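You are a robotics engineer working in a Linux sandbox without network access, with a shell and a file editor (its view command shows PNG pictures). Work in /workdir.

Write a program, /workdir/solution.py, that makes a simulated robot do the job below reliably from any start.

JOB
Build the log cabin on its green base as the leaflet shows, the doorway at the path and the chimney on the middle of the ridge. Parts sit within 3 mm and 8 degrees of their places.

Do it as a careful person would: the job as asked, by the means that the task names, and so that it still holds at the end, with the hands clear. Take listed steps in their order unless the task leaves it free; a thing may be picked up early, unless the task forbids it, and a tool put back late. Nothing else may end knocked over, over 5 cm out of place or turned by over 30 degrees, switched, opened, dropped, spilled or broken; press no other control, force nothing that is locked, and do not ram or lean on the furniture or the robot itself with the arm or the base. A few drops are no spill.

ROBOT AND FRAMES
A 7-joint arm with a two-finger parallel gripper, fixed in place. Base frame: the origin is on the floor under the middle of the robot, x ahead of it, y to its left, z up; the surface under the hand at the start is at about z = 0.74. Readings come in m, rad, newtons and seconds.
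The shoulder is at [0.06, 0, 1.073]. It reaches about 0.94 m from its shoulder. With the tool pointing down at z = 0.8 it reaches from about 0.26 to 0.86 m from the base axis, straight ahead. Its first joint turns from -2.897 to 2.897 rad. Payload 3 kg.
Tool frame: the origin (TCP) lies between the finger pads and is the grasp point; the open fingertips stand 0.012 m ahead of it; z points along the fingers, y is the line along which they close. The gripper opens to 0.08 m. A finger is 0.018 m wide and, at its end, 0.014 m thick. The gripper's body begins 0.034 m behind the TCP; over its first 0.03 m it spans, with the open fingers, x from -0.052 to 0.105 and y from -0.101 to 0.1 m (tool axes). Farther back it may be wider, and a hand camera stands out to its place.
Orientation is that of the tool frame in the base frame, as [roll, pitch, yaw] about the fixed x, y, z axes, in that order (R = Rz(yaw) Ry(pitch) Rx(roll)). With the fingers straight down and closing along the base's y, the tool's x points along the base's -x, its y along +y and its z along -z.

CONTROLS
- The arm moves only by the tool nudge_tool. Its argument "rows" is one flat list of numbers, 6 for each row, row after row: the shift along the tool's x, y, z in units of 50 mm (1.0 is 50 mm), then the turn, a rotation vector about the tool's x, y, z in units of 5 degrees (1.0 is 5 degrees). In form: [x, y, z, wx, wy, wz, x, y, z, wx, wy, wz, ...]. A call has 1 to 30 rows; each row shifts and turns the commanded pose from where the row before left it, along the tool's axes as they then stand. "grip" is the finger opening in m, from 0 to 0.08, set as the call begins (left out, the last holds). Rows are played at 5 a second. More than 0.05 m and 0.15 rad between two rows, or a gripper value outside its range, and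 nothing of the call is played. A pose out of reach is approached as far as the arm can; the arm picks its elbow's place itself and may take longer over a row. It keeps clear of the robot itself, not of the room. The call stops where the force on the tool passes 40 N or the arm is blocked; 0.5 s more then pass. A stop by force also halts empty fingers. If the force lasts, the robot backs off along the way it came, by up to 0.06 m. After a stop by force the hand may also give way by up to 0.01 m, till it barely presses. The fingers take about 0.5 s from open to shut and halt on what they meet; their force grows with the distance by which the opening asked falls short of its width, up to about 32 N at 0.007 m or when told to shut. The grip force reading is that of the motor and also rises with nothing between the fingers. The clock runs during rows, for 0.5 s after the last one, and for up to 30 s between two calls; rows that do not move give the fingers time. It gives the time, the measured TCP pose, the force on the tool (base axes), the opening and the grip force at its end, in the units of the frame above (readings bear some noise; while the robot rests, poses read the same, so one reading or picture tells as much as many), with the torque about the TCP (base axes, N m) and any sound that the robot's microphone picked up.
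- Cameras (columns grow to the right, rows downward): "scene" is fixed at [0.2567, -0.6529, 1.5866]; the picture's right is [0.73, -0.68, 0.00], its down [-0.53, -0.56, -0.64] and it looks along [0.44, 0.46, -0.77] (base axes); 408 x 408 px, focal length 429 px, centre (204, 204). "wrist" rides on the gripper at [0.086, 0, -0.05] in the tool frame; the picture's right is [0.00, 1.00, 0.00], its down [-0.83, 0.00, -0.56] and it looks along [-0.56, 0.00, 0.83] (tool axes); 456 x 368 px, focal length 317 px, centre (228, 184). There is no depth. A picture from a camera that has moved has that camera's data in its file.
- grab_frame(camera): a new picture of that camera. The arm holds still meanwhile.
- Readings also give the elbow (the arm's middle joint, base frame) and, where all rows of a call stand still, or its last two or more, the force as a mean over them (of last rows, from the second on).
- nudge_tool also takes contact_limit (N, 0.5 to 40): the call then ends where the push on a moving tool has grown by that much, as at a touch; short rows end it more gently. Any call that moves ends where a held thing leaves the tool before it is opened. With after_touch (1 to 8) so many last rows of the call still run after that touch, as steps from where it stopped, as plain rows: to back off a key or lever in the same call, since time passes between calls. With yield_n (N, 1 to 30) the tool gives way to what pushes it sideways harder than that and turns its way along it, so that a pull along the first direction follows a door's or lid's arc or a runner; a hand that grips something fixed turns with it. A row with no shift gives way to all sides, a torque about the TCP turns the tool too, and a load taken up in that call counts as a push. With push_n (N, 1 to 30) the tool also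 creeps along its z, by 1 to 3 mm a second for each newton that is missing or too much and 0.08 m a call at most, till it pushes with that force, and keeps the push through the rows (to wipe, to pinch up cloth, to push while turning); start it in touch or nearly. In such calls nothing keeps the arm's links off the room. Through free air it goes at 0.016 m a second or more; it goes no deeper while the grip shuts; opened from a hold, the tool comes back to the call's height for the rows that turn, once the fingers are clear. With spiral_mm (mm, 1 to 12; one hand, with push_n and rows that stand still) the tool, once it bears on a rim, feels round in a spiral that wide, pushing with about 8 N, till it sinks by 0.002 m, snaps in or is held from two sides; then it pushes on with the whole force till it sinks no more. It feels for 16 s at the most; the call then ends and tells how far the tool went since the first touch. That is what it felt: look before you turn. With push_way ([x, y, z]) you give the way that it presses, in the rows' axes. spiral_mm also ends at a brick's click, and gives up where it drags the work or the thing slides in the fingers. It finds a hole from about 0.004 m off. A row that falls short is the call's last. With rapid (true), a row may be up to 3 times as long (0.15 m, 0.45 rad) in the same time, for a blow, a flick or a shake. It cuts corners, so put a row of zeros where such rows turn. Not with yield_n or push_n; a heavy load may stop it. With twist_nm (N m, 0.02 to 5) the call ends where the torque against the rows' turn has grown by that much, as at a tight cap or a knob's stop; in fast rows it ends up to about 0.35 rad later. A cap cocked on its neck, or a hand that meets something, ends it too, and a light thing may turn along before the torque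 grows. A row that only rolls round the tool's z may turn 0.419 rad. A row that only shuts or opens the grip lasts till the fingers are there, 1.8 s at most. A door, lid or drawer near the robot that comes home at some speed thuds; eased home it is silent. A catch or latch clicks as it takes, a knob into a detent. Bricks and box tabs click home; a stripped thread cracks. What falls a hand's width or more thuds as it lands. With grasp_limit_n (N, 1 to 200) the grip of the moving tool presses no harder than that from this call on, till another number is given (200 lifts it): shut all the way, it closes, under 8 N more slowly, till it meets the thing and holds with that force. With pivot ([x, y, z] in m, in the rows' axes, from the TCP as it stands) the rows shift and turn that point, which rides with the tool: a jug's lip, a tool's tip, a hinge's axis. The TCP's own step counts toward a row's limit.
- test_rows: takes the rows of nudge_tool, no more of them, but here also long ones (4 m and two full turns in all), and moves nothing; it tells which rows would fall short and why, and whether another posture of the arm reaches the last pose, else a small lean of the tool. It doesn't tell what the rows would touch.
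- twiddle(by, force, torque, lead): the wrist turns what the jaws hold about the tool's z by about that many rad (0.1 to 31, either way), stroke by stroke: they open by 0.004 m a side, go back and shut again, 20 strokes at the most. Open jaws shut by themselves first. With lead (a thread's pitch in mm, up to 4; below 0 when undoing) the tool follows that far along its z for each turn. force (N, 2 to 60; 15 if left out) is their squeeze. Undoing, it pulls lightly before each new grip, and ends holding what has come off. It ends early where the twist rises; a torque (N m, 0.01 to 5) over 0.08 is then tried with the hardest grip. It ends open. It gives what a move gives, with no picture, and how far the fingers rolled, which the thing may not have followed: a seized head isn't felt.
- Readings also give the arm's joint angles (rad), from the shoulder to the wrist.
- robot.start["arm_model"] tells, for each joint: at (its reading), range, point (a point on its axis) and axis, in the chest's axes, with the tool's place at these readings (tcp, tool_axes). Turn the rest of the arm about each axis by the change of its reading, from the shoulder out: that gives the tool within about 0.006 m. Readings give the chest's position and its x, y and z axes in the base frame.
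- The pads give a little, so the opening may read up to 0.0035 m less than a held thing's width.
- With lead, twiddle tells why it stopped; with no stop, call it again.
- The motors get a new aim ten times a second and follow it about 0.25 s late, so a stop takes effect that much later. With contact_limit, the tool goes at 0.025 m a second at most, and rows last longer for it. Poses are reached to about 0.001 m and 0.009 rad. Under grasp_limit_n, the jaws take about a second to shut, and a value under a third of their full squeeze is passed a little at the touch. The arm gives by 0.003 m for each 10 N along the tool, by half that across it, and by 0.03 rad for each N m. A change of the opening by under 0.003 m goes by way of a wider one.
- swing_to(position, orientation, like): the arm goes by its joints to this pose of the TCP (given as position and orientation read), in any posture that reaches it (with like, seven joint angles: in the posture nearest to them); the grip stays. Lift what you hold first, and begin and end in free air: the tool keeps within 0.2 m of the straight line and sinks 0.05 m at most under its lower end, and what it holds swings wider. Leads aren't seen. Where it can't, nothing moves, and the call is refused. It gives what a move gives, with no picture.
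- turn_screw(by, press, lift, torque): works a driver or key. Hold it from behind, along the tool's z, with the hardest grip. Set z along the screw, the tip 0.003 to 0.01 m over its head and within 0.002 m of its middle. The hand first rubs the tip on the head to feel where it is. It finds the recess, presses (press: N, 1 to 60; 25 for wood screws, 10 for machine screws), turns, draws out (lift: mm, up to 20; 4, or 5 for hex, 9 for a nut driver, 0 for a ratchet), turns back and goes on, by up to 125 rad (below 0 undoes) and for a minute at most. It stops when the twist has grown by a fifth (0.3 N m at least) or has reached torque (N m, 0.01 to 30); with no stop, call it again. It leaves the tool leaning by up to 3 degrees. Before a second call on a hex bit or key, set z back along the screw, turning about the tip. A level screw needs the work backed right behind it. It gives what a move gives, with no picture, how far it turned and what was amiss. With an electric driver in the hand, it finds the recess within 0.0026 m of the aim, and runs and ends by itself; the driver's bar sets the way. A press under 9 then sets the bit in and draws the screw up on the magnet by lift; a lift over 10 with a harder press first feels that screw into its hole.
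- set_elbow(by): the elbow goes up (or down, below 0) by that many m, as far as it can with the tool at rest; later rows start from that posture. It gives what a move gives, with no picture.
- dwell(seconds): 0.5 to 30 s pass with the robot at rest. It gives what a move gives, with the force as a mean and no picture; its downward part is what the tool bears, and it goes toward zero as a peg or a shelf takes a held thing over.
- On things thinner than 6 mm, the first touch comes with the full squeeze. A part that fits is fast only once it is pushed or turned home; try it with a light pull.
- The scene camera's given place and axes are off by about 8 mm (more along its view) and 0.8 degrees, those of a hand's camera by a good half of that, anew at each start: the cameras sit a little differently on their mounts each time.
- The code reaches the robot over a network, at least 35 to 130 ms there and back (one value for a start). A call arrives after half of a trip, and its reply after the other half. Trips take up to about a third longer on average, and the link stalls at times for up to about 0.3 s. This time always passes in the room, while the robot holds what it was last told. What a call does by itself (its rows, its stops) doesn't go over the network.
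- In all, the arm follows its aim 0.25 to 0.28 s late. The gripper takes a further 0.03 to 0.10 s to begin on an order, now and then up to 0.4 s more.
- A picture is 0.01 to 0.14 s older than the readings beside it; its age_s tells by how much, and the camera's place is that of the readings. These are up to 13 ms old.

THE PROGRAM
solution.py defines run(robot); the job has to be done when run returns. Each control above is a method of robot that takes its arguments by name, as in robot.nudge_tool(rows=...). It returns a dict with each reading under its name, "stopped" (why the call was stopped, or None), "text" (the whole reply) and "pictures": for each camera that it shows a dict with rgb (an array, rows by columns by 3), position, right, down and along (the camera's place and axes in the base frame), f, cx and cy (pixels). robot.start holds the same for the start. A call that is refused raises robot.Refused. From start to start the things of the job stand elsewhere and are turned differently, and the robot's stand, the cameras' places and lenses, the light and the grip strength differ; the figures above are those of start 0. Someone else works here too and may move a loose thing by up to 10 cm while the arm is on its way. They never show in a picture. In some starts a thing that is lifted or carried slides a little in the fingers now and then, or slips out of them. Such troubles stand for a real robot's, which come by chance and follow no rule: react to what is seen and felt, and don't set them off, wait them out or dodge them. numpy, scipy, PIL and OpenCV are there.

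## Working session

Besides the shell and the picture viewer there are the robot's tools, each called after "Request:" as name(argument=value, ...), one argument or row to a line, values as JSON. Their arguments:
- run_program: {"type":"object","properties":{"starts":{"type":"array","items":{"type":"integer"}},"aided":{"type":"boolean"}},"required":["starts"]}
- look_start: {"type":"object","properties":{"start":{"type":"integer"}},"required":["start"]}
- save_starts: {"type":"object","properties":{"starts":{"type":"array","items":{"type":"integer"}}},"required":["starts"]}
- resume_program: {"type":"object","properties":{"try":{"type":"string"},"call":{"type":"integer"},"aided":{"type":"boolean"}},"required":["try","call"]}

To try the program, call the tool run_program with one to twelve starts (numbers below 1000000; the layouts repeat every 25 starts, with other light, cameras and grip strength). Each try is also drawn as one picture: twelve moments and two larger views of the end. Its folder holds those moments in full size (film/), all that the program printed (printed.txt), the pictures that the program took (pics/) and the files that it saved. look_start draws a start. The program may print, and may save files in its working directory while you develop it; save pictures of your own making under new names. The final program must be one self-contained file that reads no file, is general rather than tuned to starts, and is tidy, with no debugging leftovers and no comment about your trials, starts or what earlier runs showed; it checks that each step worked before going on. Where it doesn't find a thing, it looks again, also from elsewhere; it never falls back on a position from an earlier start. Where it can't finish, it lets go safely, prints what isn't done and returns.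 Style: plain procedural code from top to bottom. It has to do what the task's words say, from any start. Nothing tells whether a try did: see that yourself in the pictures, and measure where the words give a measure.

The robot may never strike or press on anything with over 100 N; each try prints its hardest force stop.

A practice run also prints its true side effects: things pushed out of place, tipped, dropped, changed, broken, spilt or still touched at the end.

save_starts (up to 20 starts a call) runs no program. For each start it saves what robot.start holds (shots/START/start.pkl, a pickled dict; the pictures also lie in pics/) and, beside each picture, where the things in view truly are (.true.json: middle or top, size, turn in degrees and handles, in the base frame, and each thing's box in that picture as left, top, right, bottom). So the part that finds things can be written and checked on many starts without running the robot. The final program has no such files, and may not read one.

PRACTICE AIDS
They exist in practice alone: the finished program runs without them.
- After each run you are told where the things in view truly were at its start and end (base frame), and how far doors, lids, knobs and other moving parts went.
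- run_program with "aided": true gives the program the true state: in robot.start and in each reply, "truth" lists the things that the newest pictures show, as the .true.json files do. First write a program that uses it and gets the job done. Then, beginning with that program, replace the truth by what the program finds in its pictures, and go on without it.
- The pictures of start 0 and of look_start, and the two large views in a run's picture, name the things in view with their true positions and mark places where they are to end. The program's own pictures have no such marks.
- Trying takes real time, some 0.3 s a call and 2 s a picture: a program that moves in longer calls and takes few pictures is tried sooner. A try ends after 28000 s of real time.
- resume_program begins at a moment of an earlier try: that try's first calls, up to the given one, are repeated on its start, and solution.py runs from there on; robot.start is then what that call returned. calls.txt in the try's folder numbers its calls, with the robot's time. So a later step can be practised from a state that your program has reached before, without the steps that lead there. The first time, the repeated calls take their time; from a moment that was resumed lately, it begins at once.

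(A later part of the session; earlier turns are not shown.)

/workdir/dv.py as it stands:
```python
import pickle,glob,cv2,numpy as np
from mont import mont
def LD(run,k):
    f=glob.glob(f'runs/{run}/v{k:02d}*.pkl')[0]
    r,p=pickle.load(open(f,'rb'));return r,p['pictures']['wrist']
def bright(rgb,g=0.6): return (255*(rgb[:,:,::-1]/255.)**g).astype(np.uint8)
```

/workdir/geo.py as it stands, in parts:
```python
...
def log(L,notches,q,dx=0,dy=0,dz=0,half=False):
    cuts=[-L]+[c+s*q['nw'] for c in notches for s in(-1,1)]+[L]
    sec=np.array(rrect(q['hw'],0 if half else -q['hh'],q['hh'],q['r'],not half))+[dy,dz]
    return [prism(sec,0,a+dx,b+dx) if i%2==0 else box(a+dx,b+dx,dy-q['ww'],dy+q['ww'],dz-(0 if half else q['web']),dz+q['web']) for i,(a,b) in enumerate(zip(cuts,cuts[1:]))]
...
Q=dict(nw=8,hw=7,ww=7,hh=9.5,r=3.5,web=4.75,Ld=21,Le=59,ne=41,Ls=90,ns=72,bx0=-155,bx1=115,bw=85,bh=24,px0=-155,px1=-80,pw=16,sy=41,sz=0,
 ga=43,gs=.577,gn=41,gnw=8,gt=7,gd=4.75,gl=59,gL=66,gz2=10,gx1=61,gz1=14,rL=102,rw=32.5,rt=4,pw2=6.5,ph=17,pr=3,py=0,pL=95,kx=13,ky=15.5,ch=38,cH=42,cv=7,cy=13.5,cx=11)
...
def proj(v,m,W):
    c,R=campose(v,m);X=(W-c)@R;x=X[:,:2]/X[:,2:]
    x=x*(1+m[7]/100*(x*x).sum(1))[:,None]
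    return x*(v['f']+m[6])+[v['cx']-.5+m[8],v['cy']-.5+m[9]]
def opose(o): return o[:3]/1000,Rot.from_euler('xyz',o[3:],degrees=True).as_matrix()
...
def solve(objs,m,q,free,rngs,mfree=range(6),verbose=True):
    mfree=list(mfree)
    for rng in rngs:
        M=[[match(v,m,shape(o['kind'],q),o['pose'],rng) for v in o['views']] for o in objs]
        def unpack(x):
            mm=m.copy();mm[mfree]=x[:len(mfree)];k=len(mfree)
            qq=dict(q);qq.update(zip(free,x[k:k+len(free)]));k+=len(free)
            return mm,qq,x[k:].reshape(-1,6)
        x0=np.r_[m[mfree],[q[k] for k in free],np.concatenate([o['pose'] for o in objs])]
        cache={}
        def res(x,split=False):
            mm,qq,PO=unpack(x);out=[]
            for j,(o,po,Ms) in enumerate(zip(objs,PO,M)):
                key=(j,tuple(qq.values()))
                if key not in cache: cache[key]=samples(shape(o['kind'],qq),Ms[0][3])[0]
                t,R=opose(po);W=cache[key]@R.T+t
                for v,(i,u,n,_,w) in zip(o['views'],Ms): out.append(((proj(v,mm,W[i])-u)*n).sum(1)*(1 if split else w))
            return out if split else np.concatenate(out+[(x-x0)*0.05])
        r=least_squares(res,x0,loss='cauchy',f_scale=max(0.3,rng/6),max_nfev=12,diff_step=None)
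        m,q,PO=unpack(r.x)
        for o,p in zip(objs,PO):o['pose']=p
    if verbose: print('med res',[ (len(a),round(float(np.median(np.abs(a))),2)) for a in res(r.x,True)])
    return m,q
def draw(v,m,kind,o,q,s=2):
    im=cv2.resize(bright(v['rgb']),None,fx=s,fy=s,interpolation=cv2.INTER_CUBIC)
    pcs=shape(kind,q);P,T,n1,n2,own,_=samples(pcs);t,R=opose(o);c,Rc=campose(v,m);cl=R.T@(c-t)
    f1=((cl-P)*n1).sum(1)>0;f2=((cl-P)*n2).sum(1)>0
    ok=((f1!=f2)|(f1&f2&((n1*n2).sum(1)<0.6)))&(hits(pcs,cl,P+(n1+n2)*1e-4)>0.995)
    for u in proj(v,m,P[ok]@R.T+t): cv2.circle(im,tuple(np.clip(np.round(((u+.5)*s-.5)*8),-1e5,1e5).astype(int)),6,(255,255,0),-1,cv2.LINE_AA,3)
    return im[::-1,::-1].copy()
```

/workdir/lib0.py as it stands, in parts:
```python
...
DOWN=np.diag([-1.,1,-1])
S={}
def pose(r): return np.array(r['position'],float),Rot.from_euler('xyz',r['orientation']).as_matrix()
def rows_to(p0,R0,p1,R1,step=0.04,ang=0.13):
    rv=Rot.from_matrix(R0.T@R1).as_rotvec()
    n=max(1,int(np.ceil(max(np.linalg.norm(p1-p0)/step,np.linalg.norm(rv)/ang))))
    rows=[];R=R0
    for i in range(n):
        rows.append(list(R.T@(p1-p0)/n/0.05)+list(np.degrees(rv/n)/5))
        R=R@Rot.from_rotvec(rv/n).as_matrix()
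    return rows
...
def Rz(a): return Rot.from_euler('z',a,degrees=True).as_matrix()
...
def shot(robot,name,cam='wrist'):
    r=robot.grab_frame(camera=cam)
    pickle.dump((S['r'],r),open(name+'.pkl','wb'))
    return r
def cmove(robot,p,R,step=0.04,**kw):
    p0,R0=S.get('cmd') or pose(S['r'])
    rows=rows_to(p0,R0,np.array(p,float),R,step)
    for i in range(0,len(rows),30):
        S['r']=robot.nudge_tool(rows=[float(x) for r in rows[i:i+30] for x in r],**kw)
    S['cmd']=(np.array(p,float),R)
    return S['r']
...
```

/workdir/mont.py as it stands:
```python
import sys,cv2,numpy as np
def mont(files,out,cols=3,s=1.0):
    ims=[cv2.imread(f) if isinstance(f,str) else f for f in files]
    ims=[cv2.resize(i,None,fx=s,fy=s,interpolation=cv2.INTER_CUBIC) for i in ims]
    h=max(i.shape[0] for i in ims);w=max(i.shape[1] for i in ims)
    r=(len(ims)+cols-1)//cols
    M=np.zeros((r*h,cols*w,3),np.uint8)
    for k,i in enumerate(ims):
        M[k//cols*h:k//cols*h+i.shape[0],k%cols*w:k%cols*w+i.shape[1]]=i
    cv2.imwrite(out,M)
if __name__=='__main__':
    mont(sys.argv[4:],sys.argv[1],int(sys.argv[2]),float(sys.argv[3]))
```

View /workdir/tmp/a.png

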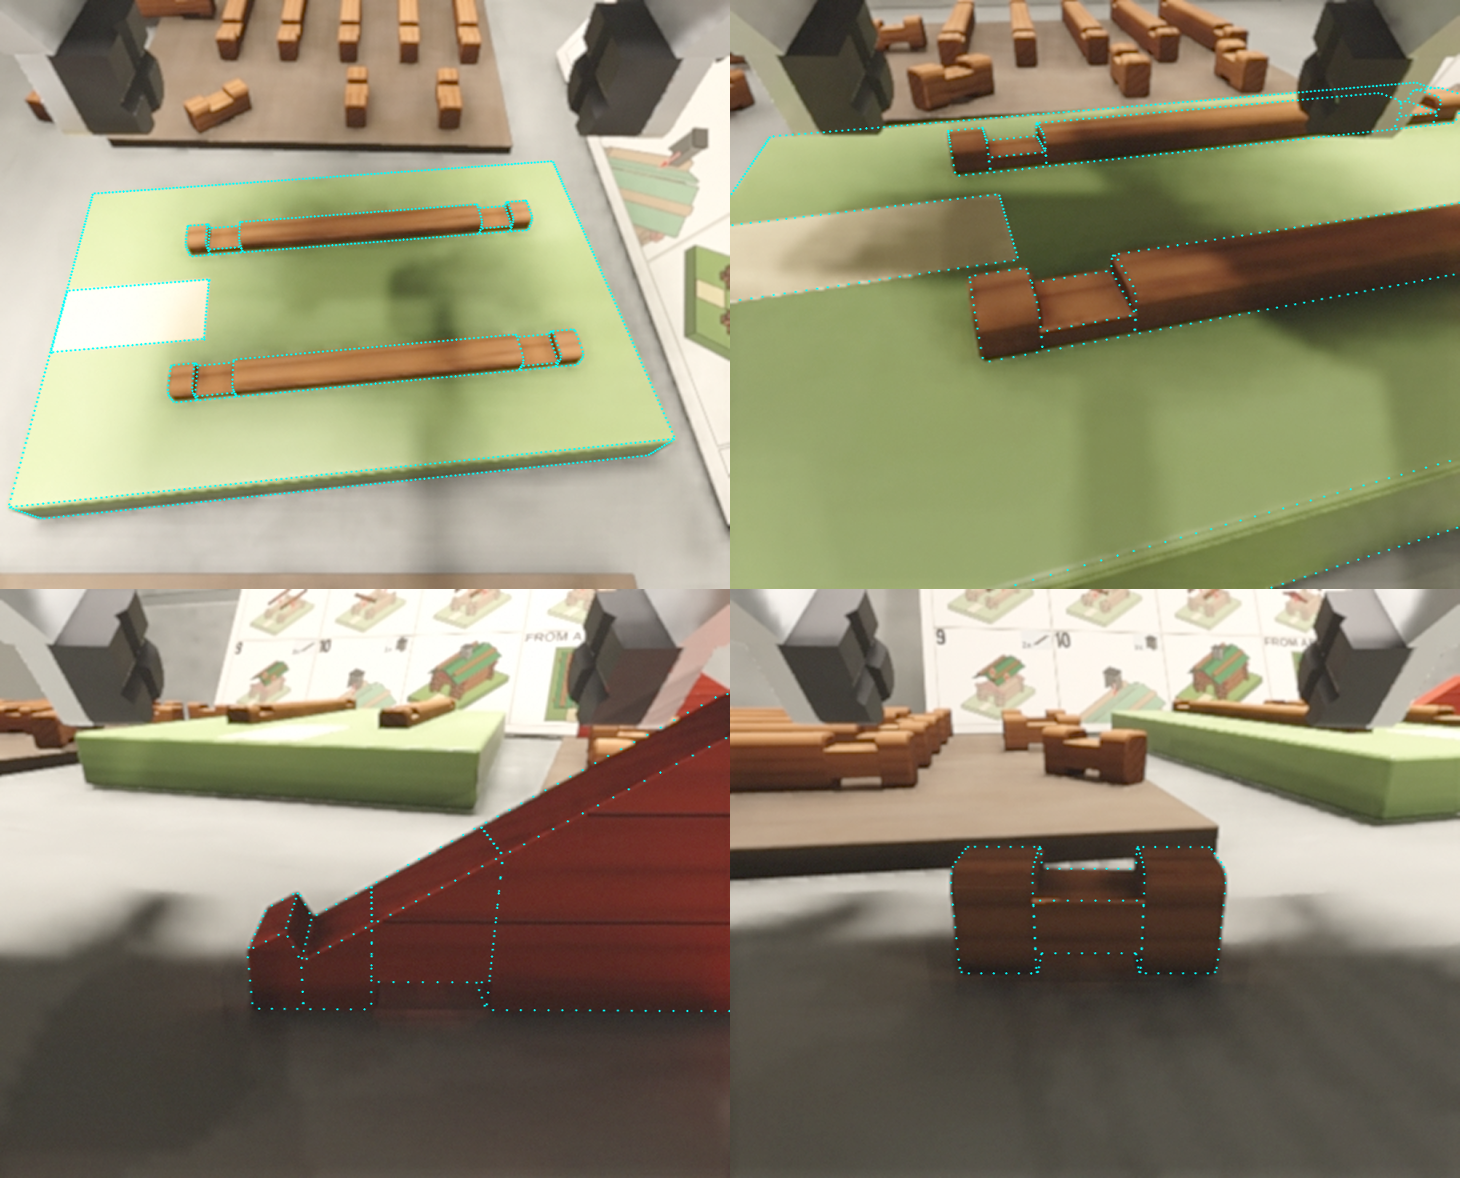

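```bash
cd /workdir; python3 - <<'E'
s=open('geo.py').read()
s=s.replace("""        r=least_squares(res,x0,loss='cauchy',f_scale=max(0.3,rng/6),max_nfev=12,diff_step=None)
""","""        x=x0.copy();r0=res(x);J=np.array([(res(x+e*1e-3)-r0)*1e3 for e in np.eye(len(x))]).T
        for it in range(15):
            r0=res(x);w=1/(1+(r0/max(0.3,rng/6))**2)
            x=x-np.linalg.solve(J.T@(J*w[:,None]),J.T@(w*r0))
        r=type('r',(),dict(x=x))
""")
open('geo.py','w').write(s)
E
cat > g2.py <<'E'
from geo import *
np.set_printoptions(precision=2,suppress=True,linewidth=160)
m,q,O=pickle.load(open('tmp/g1.pkl','rb'))
b,g,d,e=O
e['pose'][2]=758.5
fr=[k for k in Q][:31]
m[6:]=0
for mf in (range(6),range(8),range(10)):
    m,q=solve(O,m,q,fr,[4,3,2,2],mf)
    print(m,*[o['pose'] for o in(b,g,d,e)],{k:round(float(q[k]),2) for k in q if q[k]!=Q[k]},sep='\n')
pickle.dump((m,q,[b,g,d,e]),open('tmp/g2.pkl','wb'))
mont([draw(o['views'][k],m,o['kind'],o['pose'],q) for o,k in[(e,0),(e,1)]],'tmp/a.png',2,0.8)
E
time python3 g2.py
```

```text
med res [(750, 0.28), (1042, 0.22), (1035, 0.24), (602, 0.23), (566, 0.27), (397, 0.29), (330, 0.23), (266, 0.34), (275, 0.27), (283, 0.19), (127, 0.2), (95, 0.39), (179, 0.26), (93, 0.74), (80, 0.57), (82, 0.23), (80, 0.57), (110, 0.43), (149, 0.31), (220, 0.25)]
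[-0.03  2.66  1.66  0.55  0.   -0.25  0.    0.    0.    0.  ]
[702.86 -35.24 764.38   0.04  -0.02   5.67]
[ 466.96 -185.42  740.53    0.38   -0.12  -68.28]
[479.7  145.79 749.91  -0.18   0.5   78.28]
[ 557.52 -228.64  759.33    1.25   -0.24  -90.15]
{'nw': 8.42, 'hw': 7.11, 'ww': 7.13, 'hh': 9.38, 'r': 2.64, 'web': 4.43, 'Ld': 20.46, 'Le': 58.08, 'ne': 39.87, 'Ls': 89.49, 'ns': 71.05, 'bx0': -148.61, 'bx1': 118.88, 'bw': 83.99, 'bh': 23.81, 'px0': -148.2, 'px1': -78.99, 'pw': 17.03, 'sy': 40.07, 'sz': -0.02, 'ga': 42.48, 'gs': 0.59, 'gn': 40.27, 'gnw': 8.31, 'gt': 7.13, 'gd': 4.65, 'gl': 58.4, 'gL': 65.84, 'gz2': 9.53, 'gx1': 60.41, 'gz1': 12.57}
med res [(750, 0.29), (1046, 0.22), (1032, 0.24), (602, 0.22), (564, 0.27), (396, 0.29), (330, 0.23), (268, 0.35), (275, 0.28), (283, 0.19), (127, 0.22), (96, 0.38), (181, 0.26), (93, 0.77), (79, 0.54), (82, 0.22), (84, 0.64), (110, 0.44), (147, 0.28), (222, 0.27)]
[-0.03  2.67  1.52  0.55  0.   -0.25  0.21  0.22  0.    0.  ]
[702.85 -35.25 764.35   0.05  -0.02   5.67]
[ 466.96 -185.42  740.52    0.39   -0.11  -68.27]
[479.7  145.78 749.91  -0.3    0.48  78.31]
[ 557.49 -228.67  759.32    1.41   -0.22  -90.14]
{'nw': 8.42, 'hw': 7.11, 'ww': 7.15, 'hh': 9.39, 'r': 2.64, 'web': 4.44, 'Ld': 20.47, 'Le': 58.06, 'ne': 39.89, 'Ls': 89.46, 'ns': 71.04, 'bx0': -148.53, 'bx1': 118.84, 'bw': 83.96, 'bh': 23.72, 'px0': -148.09, 'px1': -78.98, 'pw': 17.04, 'sy': 40.07, 'sz': 0.0, 'ga': 42.5, 'gs': 0.59, 'gn': 40.27, 'gnw': 8.31, 'gt': 7.13, 'gd': 4.64, 'gl': 58.33, 'gL': 65.84, 'gz2': 9.54, 'gx1': 60.42, 'gz1': 12.55}
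med res [(754, 0.26), (1034, 0.22), (1036, 0.25), (603, 0.23), (566, 0.27), (397, 0.25), (330, 0.24), (266, 0.33), (275, 0.28), (283, 0.19), (127, 0.22), (96, 0.45), (179, 0.29), (92, 0.72), (80, 0.55), (82, 0.19), (84, 0.68), (110, 0.42), (147, 0.32), (222, 0.27)]
[-0.02  2.58  1.47  0.76 -0.04 -0.25 -0.02  0.19 -0.26 -1.31]
[702.85 -35.25 764.32   0.03  -0.02   5.67]
[ 466.96 -185.44  740.44    0.41   -0.11  -68.27]
[479.68 145.78 749.84  -0.27   0.49  78.29]
[ 557.47 -228.65  759.27    1.46   -0.24  -90.15]
{'nw': 8.43, 'hw': 7.13, 'ww': 7.16, 'hh': 9.4, 'r': 2.65, 'web': 4.46, 'Ld': 20.53, 'Le': 58.13, 'ne': 39.92, 'Ls': 89.58, 'ns': 71.09, 'bx0': -148.63, 'bx1': 118.98, 'bw': 84.04, 'bh': 24.15, 'px0': -148.24, 'px1': -79.03, 'pw': 17.07, 'sy': 40.11, 'sz': -0.02, 'ga': 42.57, 'gs': 0.59, 'gn': 40.38, 'gnw': 8.35, 'gt': 7.14, 'gd': 4.65, 'gl': 58.48, 'gL': 65.92, 'gz2': 9.53, 'gx1': 60.51, 'gz1': 12.58}
real	0m9.480s
user	0m12.627s
sys	0m0.180s
```

```bash
cd /workdir; cat > g3.py <<'E'
from geo import *
np.set_printoptions(precision=2,suppress=True,linewidth=160)
m,q,O=pickle.load(open('tmp/g2.pkl','rb'))
V=lambda ks,r='006_start3':[LD(r,k)[1] for k in ks]
c=dict(kind='c',pose=np.array([463,-305,740,0,0,18.]),views=V([6,7,8,9,10]))
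m,q=solve([c],m,q,[],[20,14,10,8],[])
fr='kx ky ch cH cv cy cx'.split()
m,q=solve([c],m,q,fr,[8,5,3,2,2],[])
print(c['pose'],{k:round(float(q[k]),2) for k in fr})
ims=[draw(c['views'][k],m,'c',c['pose'],q) for k in (1,3)]
m=np.zeros(10);r2='006_start2'
r=dict(kind='r',pose=np.array([333,-168,746,0,0,58.]),views=V([6,10],r2))
m,q=solve([r],m,q,[],[14,10,8,5],[0,1])
r['views']=V([6,7,8,9,10,11,12],r2)
d=dict(kind='d',pose=np.array([458,142,747,90,0,-59.]),views=V([2,3],r2))
m,q=solve([r,d],m,q,[],[14,10,8,5])
fr='rL rw rt pw2 ph pr py pL'.split()
m,q=solve([r,d],m,q,fr,[8,5,3,2,2])
print(m,r['pose'],d['pose'],{k:round(float(q[k]),2) for k in fr})
ims+=[draw(r['views'][k],m,'r',r['pose'],q) for k in (1,2)]
mont(ims,'tmp/a.png',2,0.7)
pickle.dump((m,q),open('tmp/g3.pkl','wb'))
E
time python3 g3.py
```

```text
med res [(150, 2.06), (136, 2.49), (130, 2.25), (90, 2.93), (69, 1.42)]
med res [(175, 0.55), (177, 0.39), (171, 0.61), (120, 0.43), (127, 0.52)]
[ 464.04 -300.1   744.4     0.05   -0.11   17.29] {'kx': 15.02, 'ky': 13.41, 'ch': 34.1, 'cH': 38.82, 'cv': 43.12, 'cy': 11.84, 'cx': 13.86}
med res [(587, 0.36), (577, 0.31)]
med res [(587, 0.28), (504, 0.3), (470, 0.44), (356, 0.6), (577, 0.41), (218, 0.59), (433, 0.29), (104, 0.61), (102, 0.47)]
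med res [(580, 0.25), (509, 0.1), (474, 0.18), (366, 0.51), (569, 0.18), (213, 0.22), (449, 0.16), (101, 0.43), (98, 0.26)]
[-2.75 -3.4  -4.47  0.03  0.69  0.22  0.    0.    0.    0.  ] [ 332.53 -168.19  750.18   -0.22   -0.02   57.96] [457.93 141.93 747.92  90.01   0.22 -59.22] {'rL': 101.54, 'rw': 32.24, 'rt': 0.06, 'pw2': 6.38, 'ph': 13.32, 'pr': 2.85, 'py': -0.14, 'pL': 94.52}
real	0m2.116s
user	0m3.275s
sys	0m0.128s
```

View /workdir/tmp/a.png

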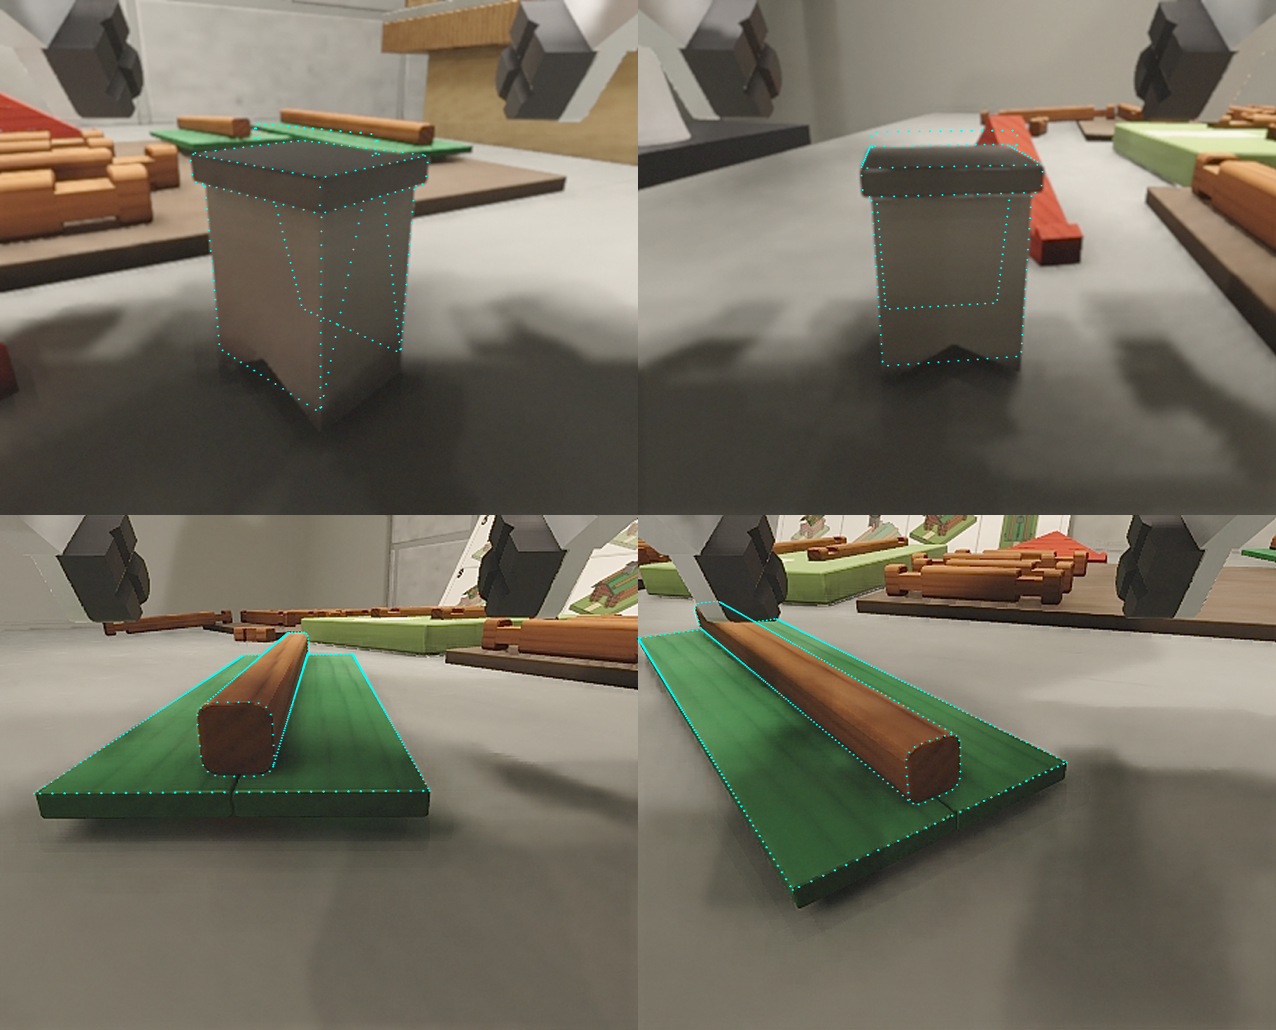

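```bash
cd /workdir; cat lib0.py > solution.py; cat >> solution.py <<'E'
def run(robot):
    S['r']=robot.start
    sc=robot.start['pictures']['scene'];print({k:v for k,v in sc.items() if k!='rgb'})
    R=Rz(58)@DOWN
    cmove(robot,[0.3325,-0.168,0.82],R,grip=0.04)
    cmove(robot,[0.3325,-0.168,0.765],R,step=0.01)
    shot(robot,'v00')
    S['r']=robot.nudge_tool(rows=[0]*6,grip=0.0);print(S['r']['text'][:200])
    shot(robot,'v01')
    cmove(robot,[0.3325,-0.168,0.95],R,step=0.02)
    shot(robot,'v02')
    cmove(robot,[0.45,-0.25,1.15],DOWN)
    shot(robot,'v03','scene')
    k=4
    for dist in (0.33,0.45):
      p=sc['position']+sc['along']*dist
      for up in (0.3,0.0):
        z=-sc['along'].copy();z[2]=up;z/=np.linalg.norm(z)
        for sg in (1,-1):
            x=sc['right']*sg;y=np.cross(z,x);y/=np.linalg.norm(y);x=np.cross(y,z)
            try:
                S['r']=robot.swing_to(position=list(map(float,p)),orientation=list(map(float,Rot.from_matrix(np.c_[x,y,z]).as_euler('xyz'))))
                print(k,p,S['r']['stopped']);shot(robot,'v%02d'%k,'scene');k+=1
                break
            except robot.Refused as e: print(str(e)[:100])
E
```

```text
(no output)
```

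Request:
run_program(
  starts=[2],
)

```text
start 2: the program ran to its end; ended at 19 s after 17 calls; force stops 0; side effects: none; picture: runs/007_start2/film.png
truly, at the start (base frame, m): cabin base middle [0.627, 0.016, 0.757], turned -88.0 degrees; side wall log middle [0.427, 0.357, 0.755], turned -176.0 degrees; side wall log middle [0.553, 0.315, 0.759], turned -93.0 degrees; side wall log middle [0.597, 0.313, 0.759], turned -93.0 degrees; side wall log middle [0.642, 0.311, 0.759], turned -93.0 degrees; side wall log middle [0.687, 0.308, 0.759], turned -93.0 degrees; side wall log middle [0.732, 0.306, 0.759], turned -93.0 degrees; door log middle [0.458, 0.142, 0.747], turned -59.0 degrees; end wall log middle [0.508, -0.179, 0.759], turned -90.0 degrees; door log middle [0.57, 0.156, 0.759], turned -120.0 degrees; end wall log middle [0.553, -0.179, 0.759], turned -90.0 degrees; door log middle [0.66, 0.141, 0.759], turned 16.0 degrees; end wall log middle [0.603, -0.157, 0.759], turned 102.0 degrees; door log middle [0.716, 0.178, 0.759], turned 122.0 degrees; end wall log middle [0.643, -0.179, 0.759], turned -90.0 degrees; cabin gable middle [0.789, -0.183, 0.759], turned -98.0 degrees
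truly, at the end (base frame, m): cabin base middle [0.627, 0.016, 0.757], turned -88.0 degrees; side wall log middle [0.427, 0.357, 0.755], turned -176.0 degrees; side wall log middle [0.553, 0.315, 0.759], turned -93.0 degrees; side wall log middle [0.597, 0.313, 0.759], turned -93.0 degrees; side wall log middle [0.642, 0.311, 0.759], turned -93.0 degrees; side wall log middle [0.687, 0.308, 0.759], turned -93.0 degrees; door log middle [0.458, 0.142, 0.747], turned -59.0 degrees; end wall log middle [0.508, -0.179, 0.759], turned -90.0 degrees; end wall log middle [0.553, -0.179, 0.759], turned -90.0 degrees; end wall log middle [0.603, -0.157, 0.759], turned 102.0 degrees; end wall log middle [0.643, -0.179, 0.759], turned -90.0 degrees; cabin gable middle [0.789, -0.183, 0.759], turned -98.0 degrees; roof panel middle [0.292, -0.256, 0.751], turned -121.0 degrees; cabin gable middle [0.619, -0.288, 0.77], turned -170.0 degrees; roof panel middle [0.711, -0.462, 0.756], turned 39.0 degrees; chimney middle [0.462, -0.429, 0.755], turned -10.0 degrees
{'position': array([ 0.1041, -0.8408,  1.4296]), 'right': array([ 0.8445, -0.5355,  0.    ]), 'down': array([-0.3043, -0.48  , -0.8228]), 'along': array([ 0.4406,  0.6949, -0.5683]), 'f': 478.9, 'cx': 204.0, 'cy': 204.0, 'age_s': 0.103}
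clock: 6.0
position: [0.3347, -0.17, 0.7715]
orientation: [-3.126, -0.011, -2.126]
wrist_force: [2.8, -2.9, 23.9]
mean force: [1.91, -0.17, 21.99]
ft_torque: [-0.26, -0.04, 0.01]
gripper_width: 0.0
gr
4 [ 0.249498 -0.611483  1.242061] None
5 [ 0.249498 -0.611483  1.242061] None
6 [ 0.30237  -0.528095  1.173865] None
7 [ 0.30237  -0.528095  1.173865] None
```

```bash
cd /workdir; sed -i 's/cmove(robot,\[0.3325,-0.168,0.765\],R,step=0.01)/shot(robot,"v09");cmove(robot,[0.3325,-0.168,0.785],R,step=0.01);shot(robot,"v10");cmove(robot,[0.292,-0.256,0.79],R);cmove(robot,[0.292,-0.256,0.765],R,step=0.01)/; s/\[0.3325,-0.168,0.95\]/[0.292,-0.256,0.95]/; s/(0.33,0.45)/(0.27,0.5)/' solution.py
```

```text
(no output)
```

Request:
run_program(
  starts=[2],
)

```text
start 2: the program ran to its end; ended at 25 s after 21 calls; force stops 0; side effects: cabin roof is still touched; picture: runs/008_start2/film.png
truly, at the start (base frame, m): cabin base middle [0.627, 0.016, 0.757], turned -88.0 degrees; side wall log middle [0.427, 0.357, 0.755], turned -176.0 degrees; side wall log middle [0.553, 0.315, 0.759], turned -93.0 degrees; side wall log middle [0.597, 0.313, 0.759], turned -93.0 degrees; side wall log middle [0.642, 0.311, 0.759], turned -93.0 degrees; side wall log middle [0.687, 0.308, 0.759], turned -93.0 degrees; side wall log middle [0.732, 0.306, 0.759], turned -93.0 degrees; door log middle [0.458, 0.142, 0.747], turned -59.0 degrees; end wall log middle [0.508, -0.179, 0.759], turned -90.0 degrees; door log middle [0.57, 0.156, 0.759], turned -120.0 degrees; end wall log middle [0.553, -0.179, 0.759], turned -90.0 degrees; door log middle [0.66, 0.141, 0.759], turned 16.0 degrees; end wall log middle [0.603, -0.157, 0.759], turned 102.0 degrees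; door log middle [0.716, 0.178, 0.759], turned 122.0 degrees; end wall log middle [0.643, -0.179, 0.759], turned -90.0 degrees; cabin gable middle [0.789, -0.183, 0.759], turned -98.0 degrees
truly, at the end (base frame, m): cabin base middle [0.627, 0.016, 0.757], turned -88.0 degrees; side wall log middle [0.427, 0.357, 0.755], turned -176.0 degrees; side wall log middle [0.553, 0.315, 0.759], turned -93.0 degrees; side wall log middle [0.597, 0.313, 0.759], turned -93.0 degrees; side wall log middle [0.642, 0.311, 0.759], turned -93.0 degrees; side wall log middle [0.687, 0.308, 0.759], turned -93.0 degrees; side wall log middle [0.732, 0.306, 0.759], turned -93.0 degrees; end wall log middle [0.508, -0.179, 0.759], turned -90.0 degrees; door log middle [0.57, 0.156, 0.759], turned -120.0 degrees; end wall log middle [0.553, -0.179, 0.759], turned -90.0 degrees; end wall log middle [0.603, -0.157, 0.759], turned 102.0 degrees; end wall log middle [0.643, -0.179, 0.759], turned -90.0 degrees; cabin gable middle [0.789, -0.183, 0.759], turned -98.0 degrees; roof panel middle [0.232, -0.461, 1.145], turned -27.0 degrees; cabin gable middle [0.619, -0.288, 0.77], turned -170.0 degrees; roof panel middle [0.711, -0.462, 0.756], turned 39.0 degrees
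{'position': array([ 0.1041, -0.8408,  1.4296]), 'right': array([ 0.8445, -0.5355,  0.    ]), 'down': array([-0.3043, -0.48  , -0.8228]), 'along': array([ 0.4406,  0.6949, -0.5683]), 'f': 478.9, 'cx': 204.0, 'cy': 204.0, 'age_s': 0.103}
clock: 8.4
position: [0.2924, -0.2559, 0.7657]
orientation: [3.14, 0.002, -2.128]
wrist_force: [-0.5, -0.2, 0.4]
mean force: [-0.06, -0.13, -0.03]
ft_torque: [0.02, 0.01, 0.02]
gripper_width: 0.012
gr
4 [ 0.223062 -0.653177  1.276159] None
5 [ 0.223062 -0.653177  1.276159] None
6 [ 0.3244  -0.49335  1.14545] None
7 [ 0.3244  -0.49335  1.14545] None
```

```bash
cd /workdir; sed -i "s/return r,p\['pictures'\]\['wrist'\]/return r,list(p['pictures'].values())[0]/" dv.py; python3 - <<'E'
from dv import *
mont([bright(LD('008_start2',k)[1]['rgb']) for k in (9,10,1,2,3,4,5,6)],'tmp/a.png',4,1.05)
E
```

```text
(no output)
```

View /workdir/tmp/a.png

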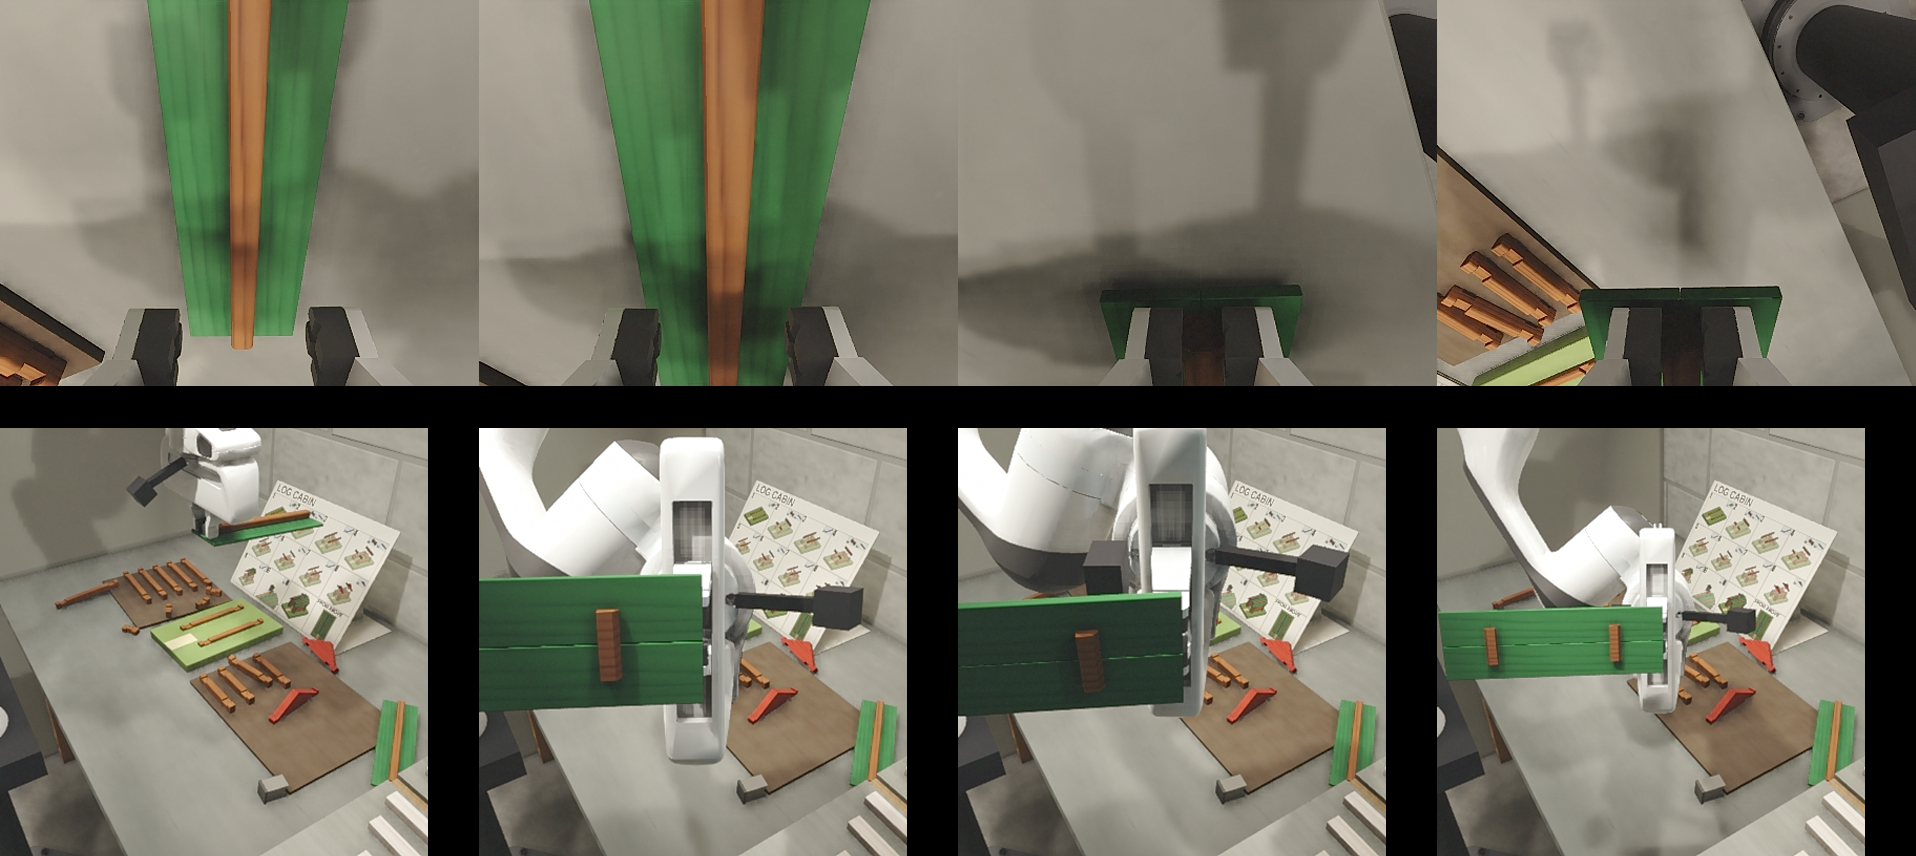

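```bash
cd /workdir; cat > g4.py <<'E'
from geo import *
np.set_printoptions(precision=3,suppress=True,linewidth=160)
m,q,O=pickle.load(open('tmp/g2.pkl','rb'))
V=lambda ks,r='006_start3':[LD(r,k)[1] for k in ks]
q.update(kx=13.5,ky=15.5,cx=12,cy=14,ch=38,cH=43,cv=7)
c=dict(kind='c',pose=np.array([464,-300.1,740.3,0,0,107.3]),views=V([6,7,8,9,10]))
fr='kx ky ch cH cv cy cx'.split()
m,q=solve([c],m,q,fr,[3,2,2],[])
print(c['pose'],{k:round(float(q[k]),2) for k in fr})
# ortho view of table plane in cabin frame
def ortho(v,m,o,z,x0,x1,y0,y1,s=2):
    t,R=opose(o);X,Y=np.meshgrid(np.arange(x0,x1,1/s),np.arange(y0,y1,1/s))
    W=np.c_[X.ravel(),Y.ravel(),np.full(X.size,z)]/1000@R.T+t
    u=proj(v,m,W).astype(np.float32)
    return cv2.remap(bright(v['rgb']),u[:,0].reshape(X.shape),u[:,1].reshape(X.shape),cv2.INTER_CUBIC)
b=O[0]
ims=[ortho(b['views'][0],m,b['pose'],-24,80,280,-250,250,1)]
a=pickle.load(open('runs/004_start0/a10.pkl','rb'))[1]['pictures']['wrist']
ims.append(cv2.resize(bright(a['rgb'][::-1,::-1])[165:295,175:280],None,fx=4,fy=4,interpolation=cv2.INTER_CUBIC))
ims+=[bright(LD('007_start2',k)[1]['rgb']) for k in (0,1)]
mont(ims,'tmp/a.png',4,1)
E
python3 g4.py; cat runs/007_start2/calls.txt | head -6
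```

```text
med res [(149, 0.35), (152, 0.28), (151, 0.64), (119, 0.3), (114, 0.43)]
[ 464.054 -300.07   740.329   -0.132   -0.081  107.291] {'kx': 13.42, 'ky': 15.02, 'ch': 38.17, 'cH': 42.9, 'cv': 8.12, 'cy': 13.86, 'cx': 11.85}
1 3.1 s nudge_tool
2 5.0 s nudge_tool
3 5.0 s grab_frame
4 6.0 s nudge_tool
5 6.1 s grab_frame
6 9.0 s nudge_tool
```

View /workdir/tmp/a.png

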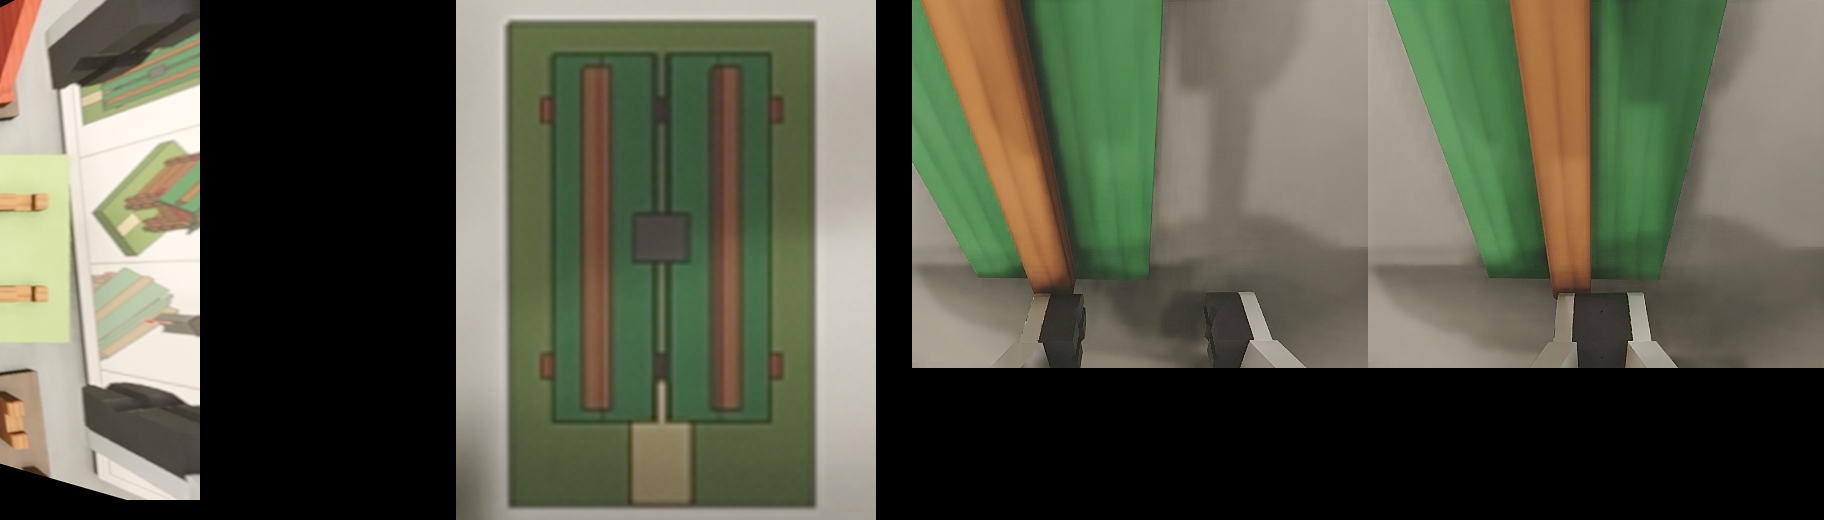

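```bash
cd /workdir
cat lib0.py > solution.py; cat >> solution.py <<'E'
def run(robot):
    S['r']=robot.start
    rng=np.random.default_rng(0);log=[]
    def go(tag,p,R,n=1,z=0):
        p0,R0=S['cmd'];rows=rows_to(p0,R0,p,R,step=max(1e-9,np.linalg.norm(p-p0)/n*1.0001))+[[0]*6]*z
        S['r']=robot.nudge_tool(rows=[float(x) for r in rows for x in r]);S['cmd']=(p,R)
        log.append((tag,p,R,*pose(S['r']),S['r']['joint angles'],S['r']['clock']))
    t=time.time()
    p=np.array([0.65,-0.04,0.85]);R=DOWN
    cmove(robot,p,R)
    for ax in range(3):
        for d in [0.3]*8+[-0.3]*12+[0.3]*4:
            p=p+np.eye(3)[ax]*d/1000;go('ramp%d'%ax,p,R)
    for d in [0.15]*6+[-0.15]*9+[0.15]*3:
        R=Rz(d)@R;go('yaw',p,R)
    for gain in (0.5,0.8):
      for k in range(8):
        tp=np.array([0.65,-0.04,0.83])+rng.uniform(-1,1,3)*[0.08,0.05,0.02];tR=Rz(rng.choice([0,90,-90]))@DOWN
        cmove(robot,tp+[0,0,0.025],tR);p,R=tp,tR
        go('arr%.1f'%gain,p,R,5,1)
        for i in range(5):
            pm,Rm=pose(S['r']);p=p+gain*(tp-pm);R=Rot.from_rotvec(gain*Rot.from_matrix(tR@Rm.T).as_rotvec()).as_matrix()@R
            go('fix',p,R,1,0)
        for i in range(3):
            p=p-[0,0,0.002];go('down',p,R,2,0)
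    print(time.time()-t,len(log))
    pickle.dump(log,open('log.pkl','wb'))
E
```

```text
(no output)
```

Request:
run_program(
  starts=[0],
)

```text
start 0: the program crashed; ended at 199 s after 196 calls; force stops 0; side effects: none; picture: runs/009_start0/film.png
truly, at the start (base frame, m): cabin base middle [0.694, -0.036, 0.757], turned -92.0 degrees; side wall log middle [0.648, 0.264, 0.759], turned -91.0 degrees; side wall log middle [0.693, 0.264, 0.759], turned -91.0 degrees; side wall log middle [0.738, 0.263, 0.759], turned -91.0 degrees; side wall log middle [0.858, 0.253, 0.755], turned 35.0 degrees; end wall log middle [0.5, -0.203, 0.75], turned 102.0 degrees; door log middle [0.619, 0.124, 0.759], turned 0.0 degrees; end wall log middle [0.602, -0.229, 0.759], turned -90.0 degrees; door log middle [0.699, 0.12, 0.759], turned -91.0 degrees; end wall log middle [0.647, -0.229, 0.759], turned -90.0 degrees; door log middle [0.753, 0.129, 0.759], turned 56.0 degrees; end wall log middle [0.692, -0.229, 0.759], turned -90.0 degrees; cabin gable middle [0.737, -0.229, 0.77], turned -90.0 degrees; roof panel middle [0.601, -0.373, 0.76], turned 174.0 degrees; cabin gable middle [0.843, -0.334, 0.767], turned 0.0 degrees; roof panel middle [0.646, -0.476, 0.76], turned -6.0 degrees
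truly, at the end (base frame, m): cabin base middle [0.694, -0.036, 0.757], turned -92.0 degrees; side wall log middle [0.533, 0.307, 0.758], turned -108.0 degrees; side wall log middle [0.603, 0.265, 0.759], turned -91.0 degrees; side wall log middle [0.648, 0.264, 0.759], turned -91.0 degrees; side wall log middle [0.693, 0.264, 0.759], turned -91.0 degrees; side wall log middle [0.738, 0.263, 0.759], turned -91.0 degrees; side wall log middle [0.858, 0.253, 0.755], turned 35.0 degrees; door log middle [0.566, 0.156, 0.759], turned 115.0 degrees; end wall log middle [0.5, -0.203, 0.75], turned 102.0 degrees; door log middle [0.619, 0.124, 0.759], turned 0.0 degrees; end wall log middle [0.602, -0.229, 0.759], turned -90.0 degrees; door log middle [0.699, 0.12, 0.759], turned -91.0 degrees; end wall log middle [0.647, -0.229, 0.759], turned -90.0 degrees; door log middle [0.753, 0.129, 0.759], turned 56.0 degrees; end wall log middle [0.692, -0.229, 0.759], turned -90.0 degrees; cabin gable middle [0.737, -0.229, 0.77], turned -90.0 degrees
Traceback (most recent call last):
  File "solution.py", line 76, in run
    go('fix',p,R,1,0)
    ~~^^^^^^^^^^^^^^^
  File "solution.py", line 59, in go
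    S['r']=robot.nudge_tool(rows=[float(x) for r in rows for x in r]);S['cmd']=(p,R)
           ~~~~~~~~~~~~~~~~^^^^^^^^^^^^^^^^^^^^^^^^^^^^^^^^^^^^^^^^^^
Refused: row 1 steps farther than a row can; nothing moved
```

```bash
cd /workdir; python3 - <<'E'
import pickle,numpy as np
from scipy.spatial.transform import Rotation as Rot
np.set_printoptions(precision=1,suppress=True,linewidth=200)
L=pickle.load(open('runs/009_start0/log.pkl','rb'))
for ax in range(3):
    A=[l for l in L if l[0]=='ramp%d'%ax];p0=np.array([0.65,-0.04,0.85])
    print('cmd',np.array([(l[1]-p0)[ax] for l in A])*1000);print(np.array([(l[3]-p0) for l in A]).T*1000)
A=[l for l in L if l[0]=='yaw'];D=np.diag([-1.,1,-1])
print(np.array([[np.degrees(Rot.from_matrix(l[k]@D).as_rotvec()[2]) for l in A] for k in(2,4)])*10)
for i,l in enumerate(L):
    if l[0].startswith('arr'):
        print(l[0],' | '.join('%4.1f %4.1f %4.1f %2d'%(*((m[3]-l[1])*1000),round(10*np.degrees(Rot.from_matrix(m[4]@l[2].T).as_rotvec()[2]))) for m in L[i:i+4]+L[i+5:i+7]+L[i+8:i+9]))
E
```

```text
Traceback (most recent call last):
  File "<stdin>", line 4, in <module>
FileNotFoundError: [Errno 2] No such file or directory: 'runs/009_start0/log.pkl'
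```

```bash
cd /workdir; sed -i 's/\[0,90,-90\]/[0,80,-80]/' solution.py
```

```text
(no output)
```

Request:
run_program(
  starts=[0],
)

```text
start 0: the program ran to its end; ended at 256 s after 251 calls; force stops 0; side effects: none; picture: runs/010_start0/film.png
truly, at the start (base frame, m): cabin base middle [0.694, -0.036, 0.757], turned -92.0 degrees; side wall log middle [0.648, 0.264, 0.759], turned -91.0 degrees; side wall log middle [0.693, 0.264, 0.759], turned -91.0 degrees; side wall log middle [0.738, 0.263, 0.759], turned -91.0 degrees; side wall log middle [0.858, 0.253, 0.755], turned 35.0 degrees; end wall log middle [0.5, -0.203, 0.75], turned 102.0 degrees; door log middle [0.619, 0.124, 0.759], turned 0.0 degrees; end wall log middle [0.602, -0.229, 0.759], turned -90.0 degrees; door log middle [0.699, 0.12, 0.759], turned -91.0 degrees; end wall log middle [0.647, -0.229, 0.759], turned -90.0 degrees; door log middle [0.753, 0.129, 0.759], turned 56.0 degrees; end wall log middle [0.692, -0.229, 0.759], turned -90.0 degrees; cabin gable middle [0.737, -0.229, 0.77], turned -90.0 degrees; roof panel middle [0.601, -0.373, 0.76], turned 174.0 degrees; cabin gable middle [0.843, -0.334, 0.767], turned 0.0 degrees; roof panel middle [0.646, -0.476, 0.76], turned -6.0 degrees
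truly, at the end (base frame, m): cabin base middle [0.694, -0.036, 0.757], turned -92.0 degrees; side wall log middle [0.533, 0.307, 0.758], turned -108.0 degrees; side wall log middle [0.858, 0.253, 0.755], turned 35.0 degrees; door log middle [0.566, 0.156, 0.759], turned 115.0 degrees; end wall log middle [0.5, -0.203, 0.75], turned 102.0 degrees; end wall log middle [0.602, -0.229, 0.759], turned -90.0 degrees; end wall log middle [0.647, -0.229, 0.759], turned -90.0 degrees; door log middle [0.753, 0.129, 0.759], turned 56.0 degrees; end wall log middle [0.692, -0.229, 0.759], turned -90.0 degrees; cabin gable middle [0.737, -0.229, 0.77], turned -90.0 degrees; roof panel middle [0.601, -0.373, 0.76], turned 174.0 degrees; cabin gable middle [0.843, -0.334, 0.767], turned 0.0 degrees; roof panel middle [0.646, -0.476, 0.76], turned -6.0 degrees; chimney middle [0.49, -0.47, 0.761], turned -114.0 degrees; roof parts board middle [0.67, -0.325, 0.744], turned -90.0 degrees; wall log board middle [0.67, 0.226, 0.744], turned -91.0 degrees
77.82096934318542 234
```

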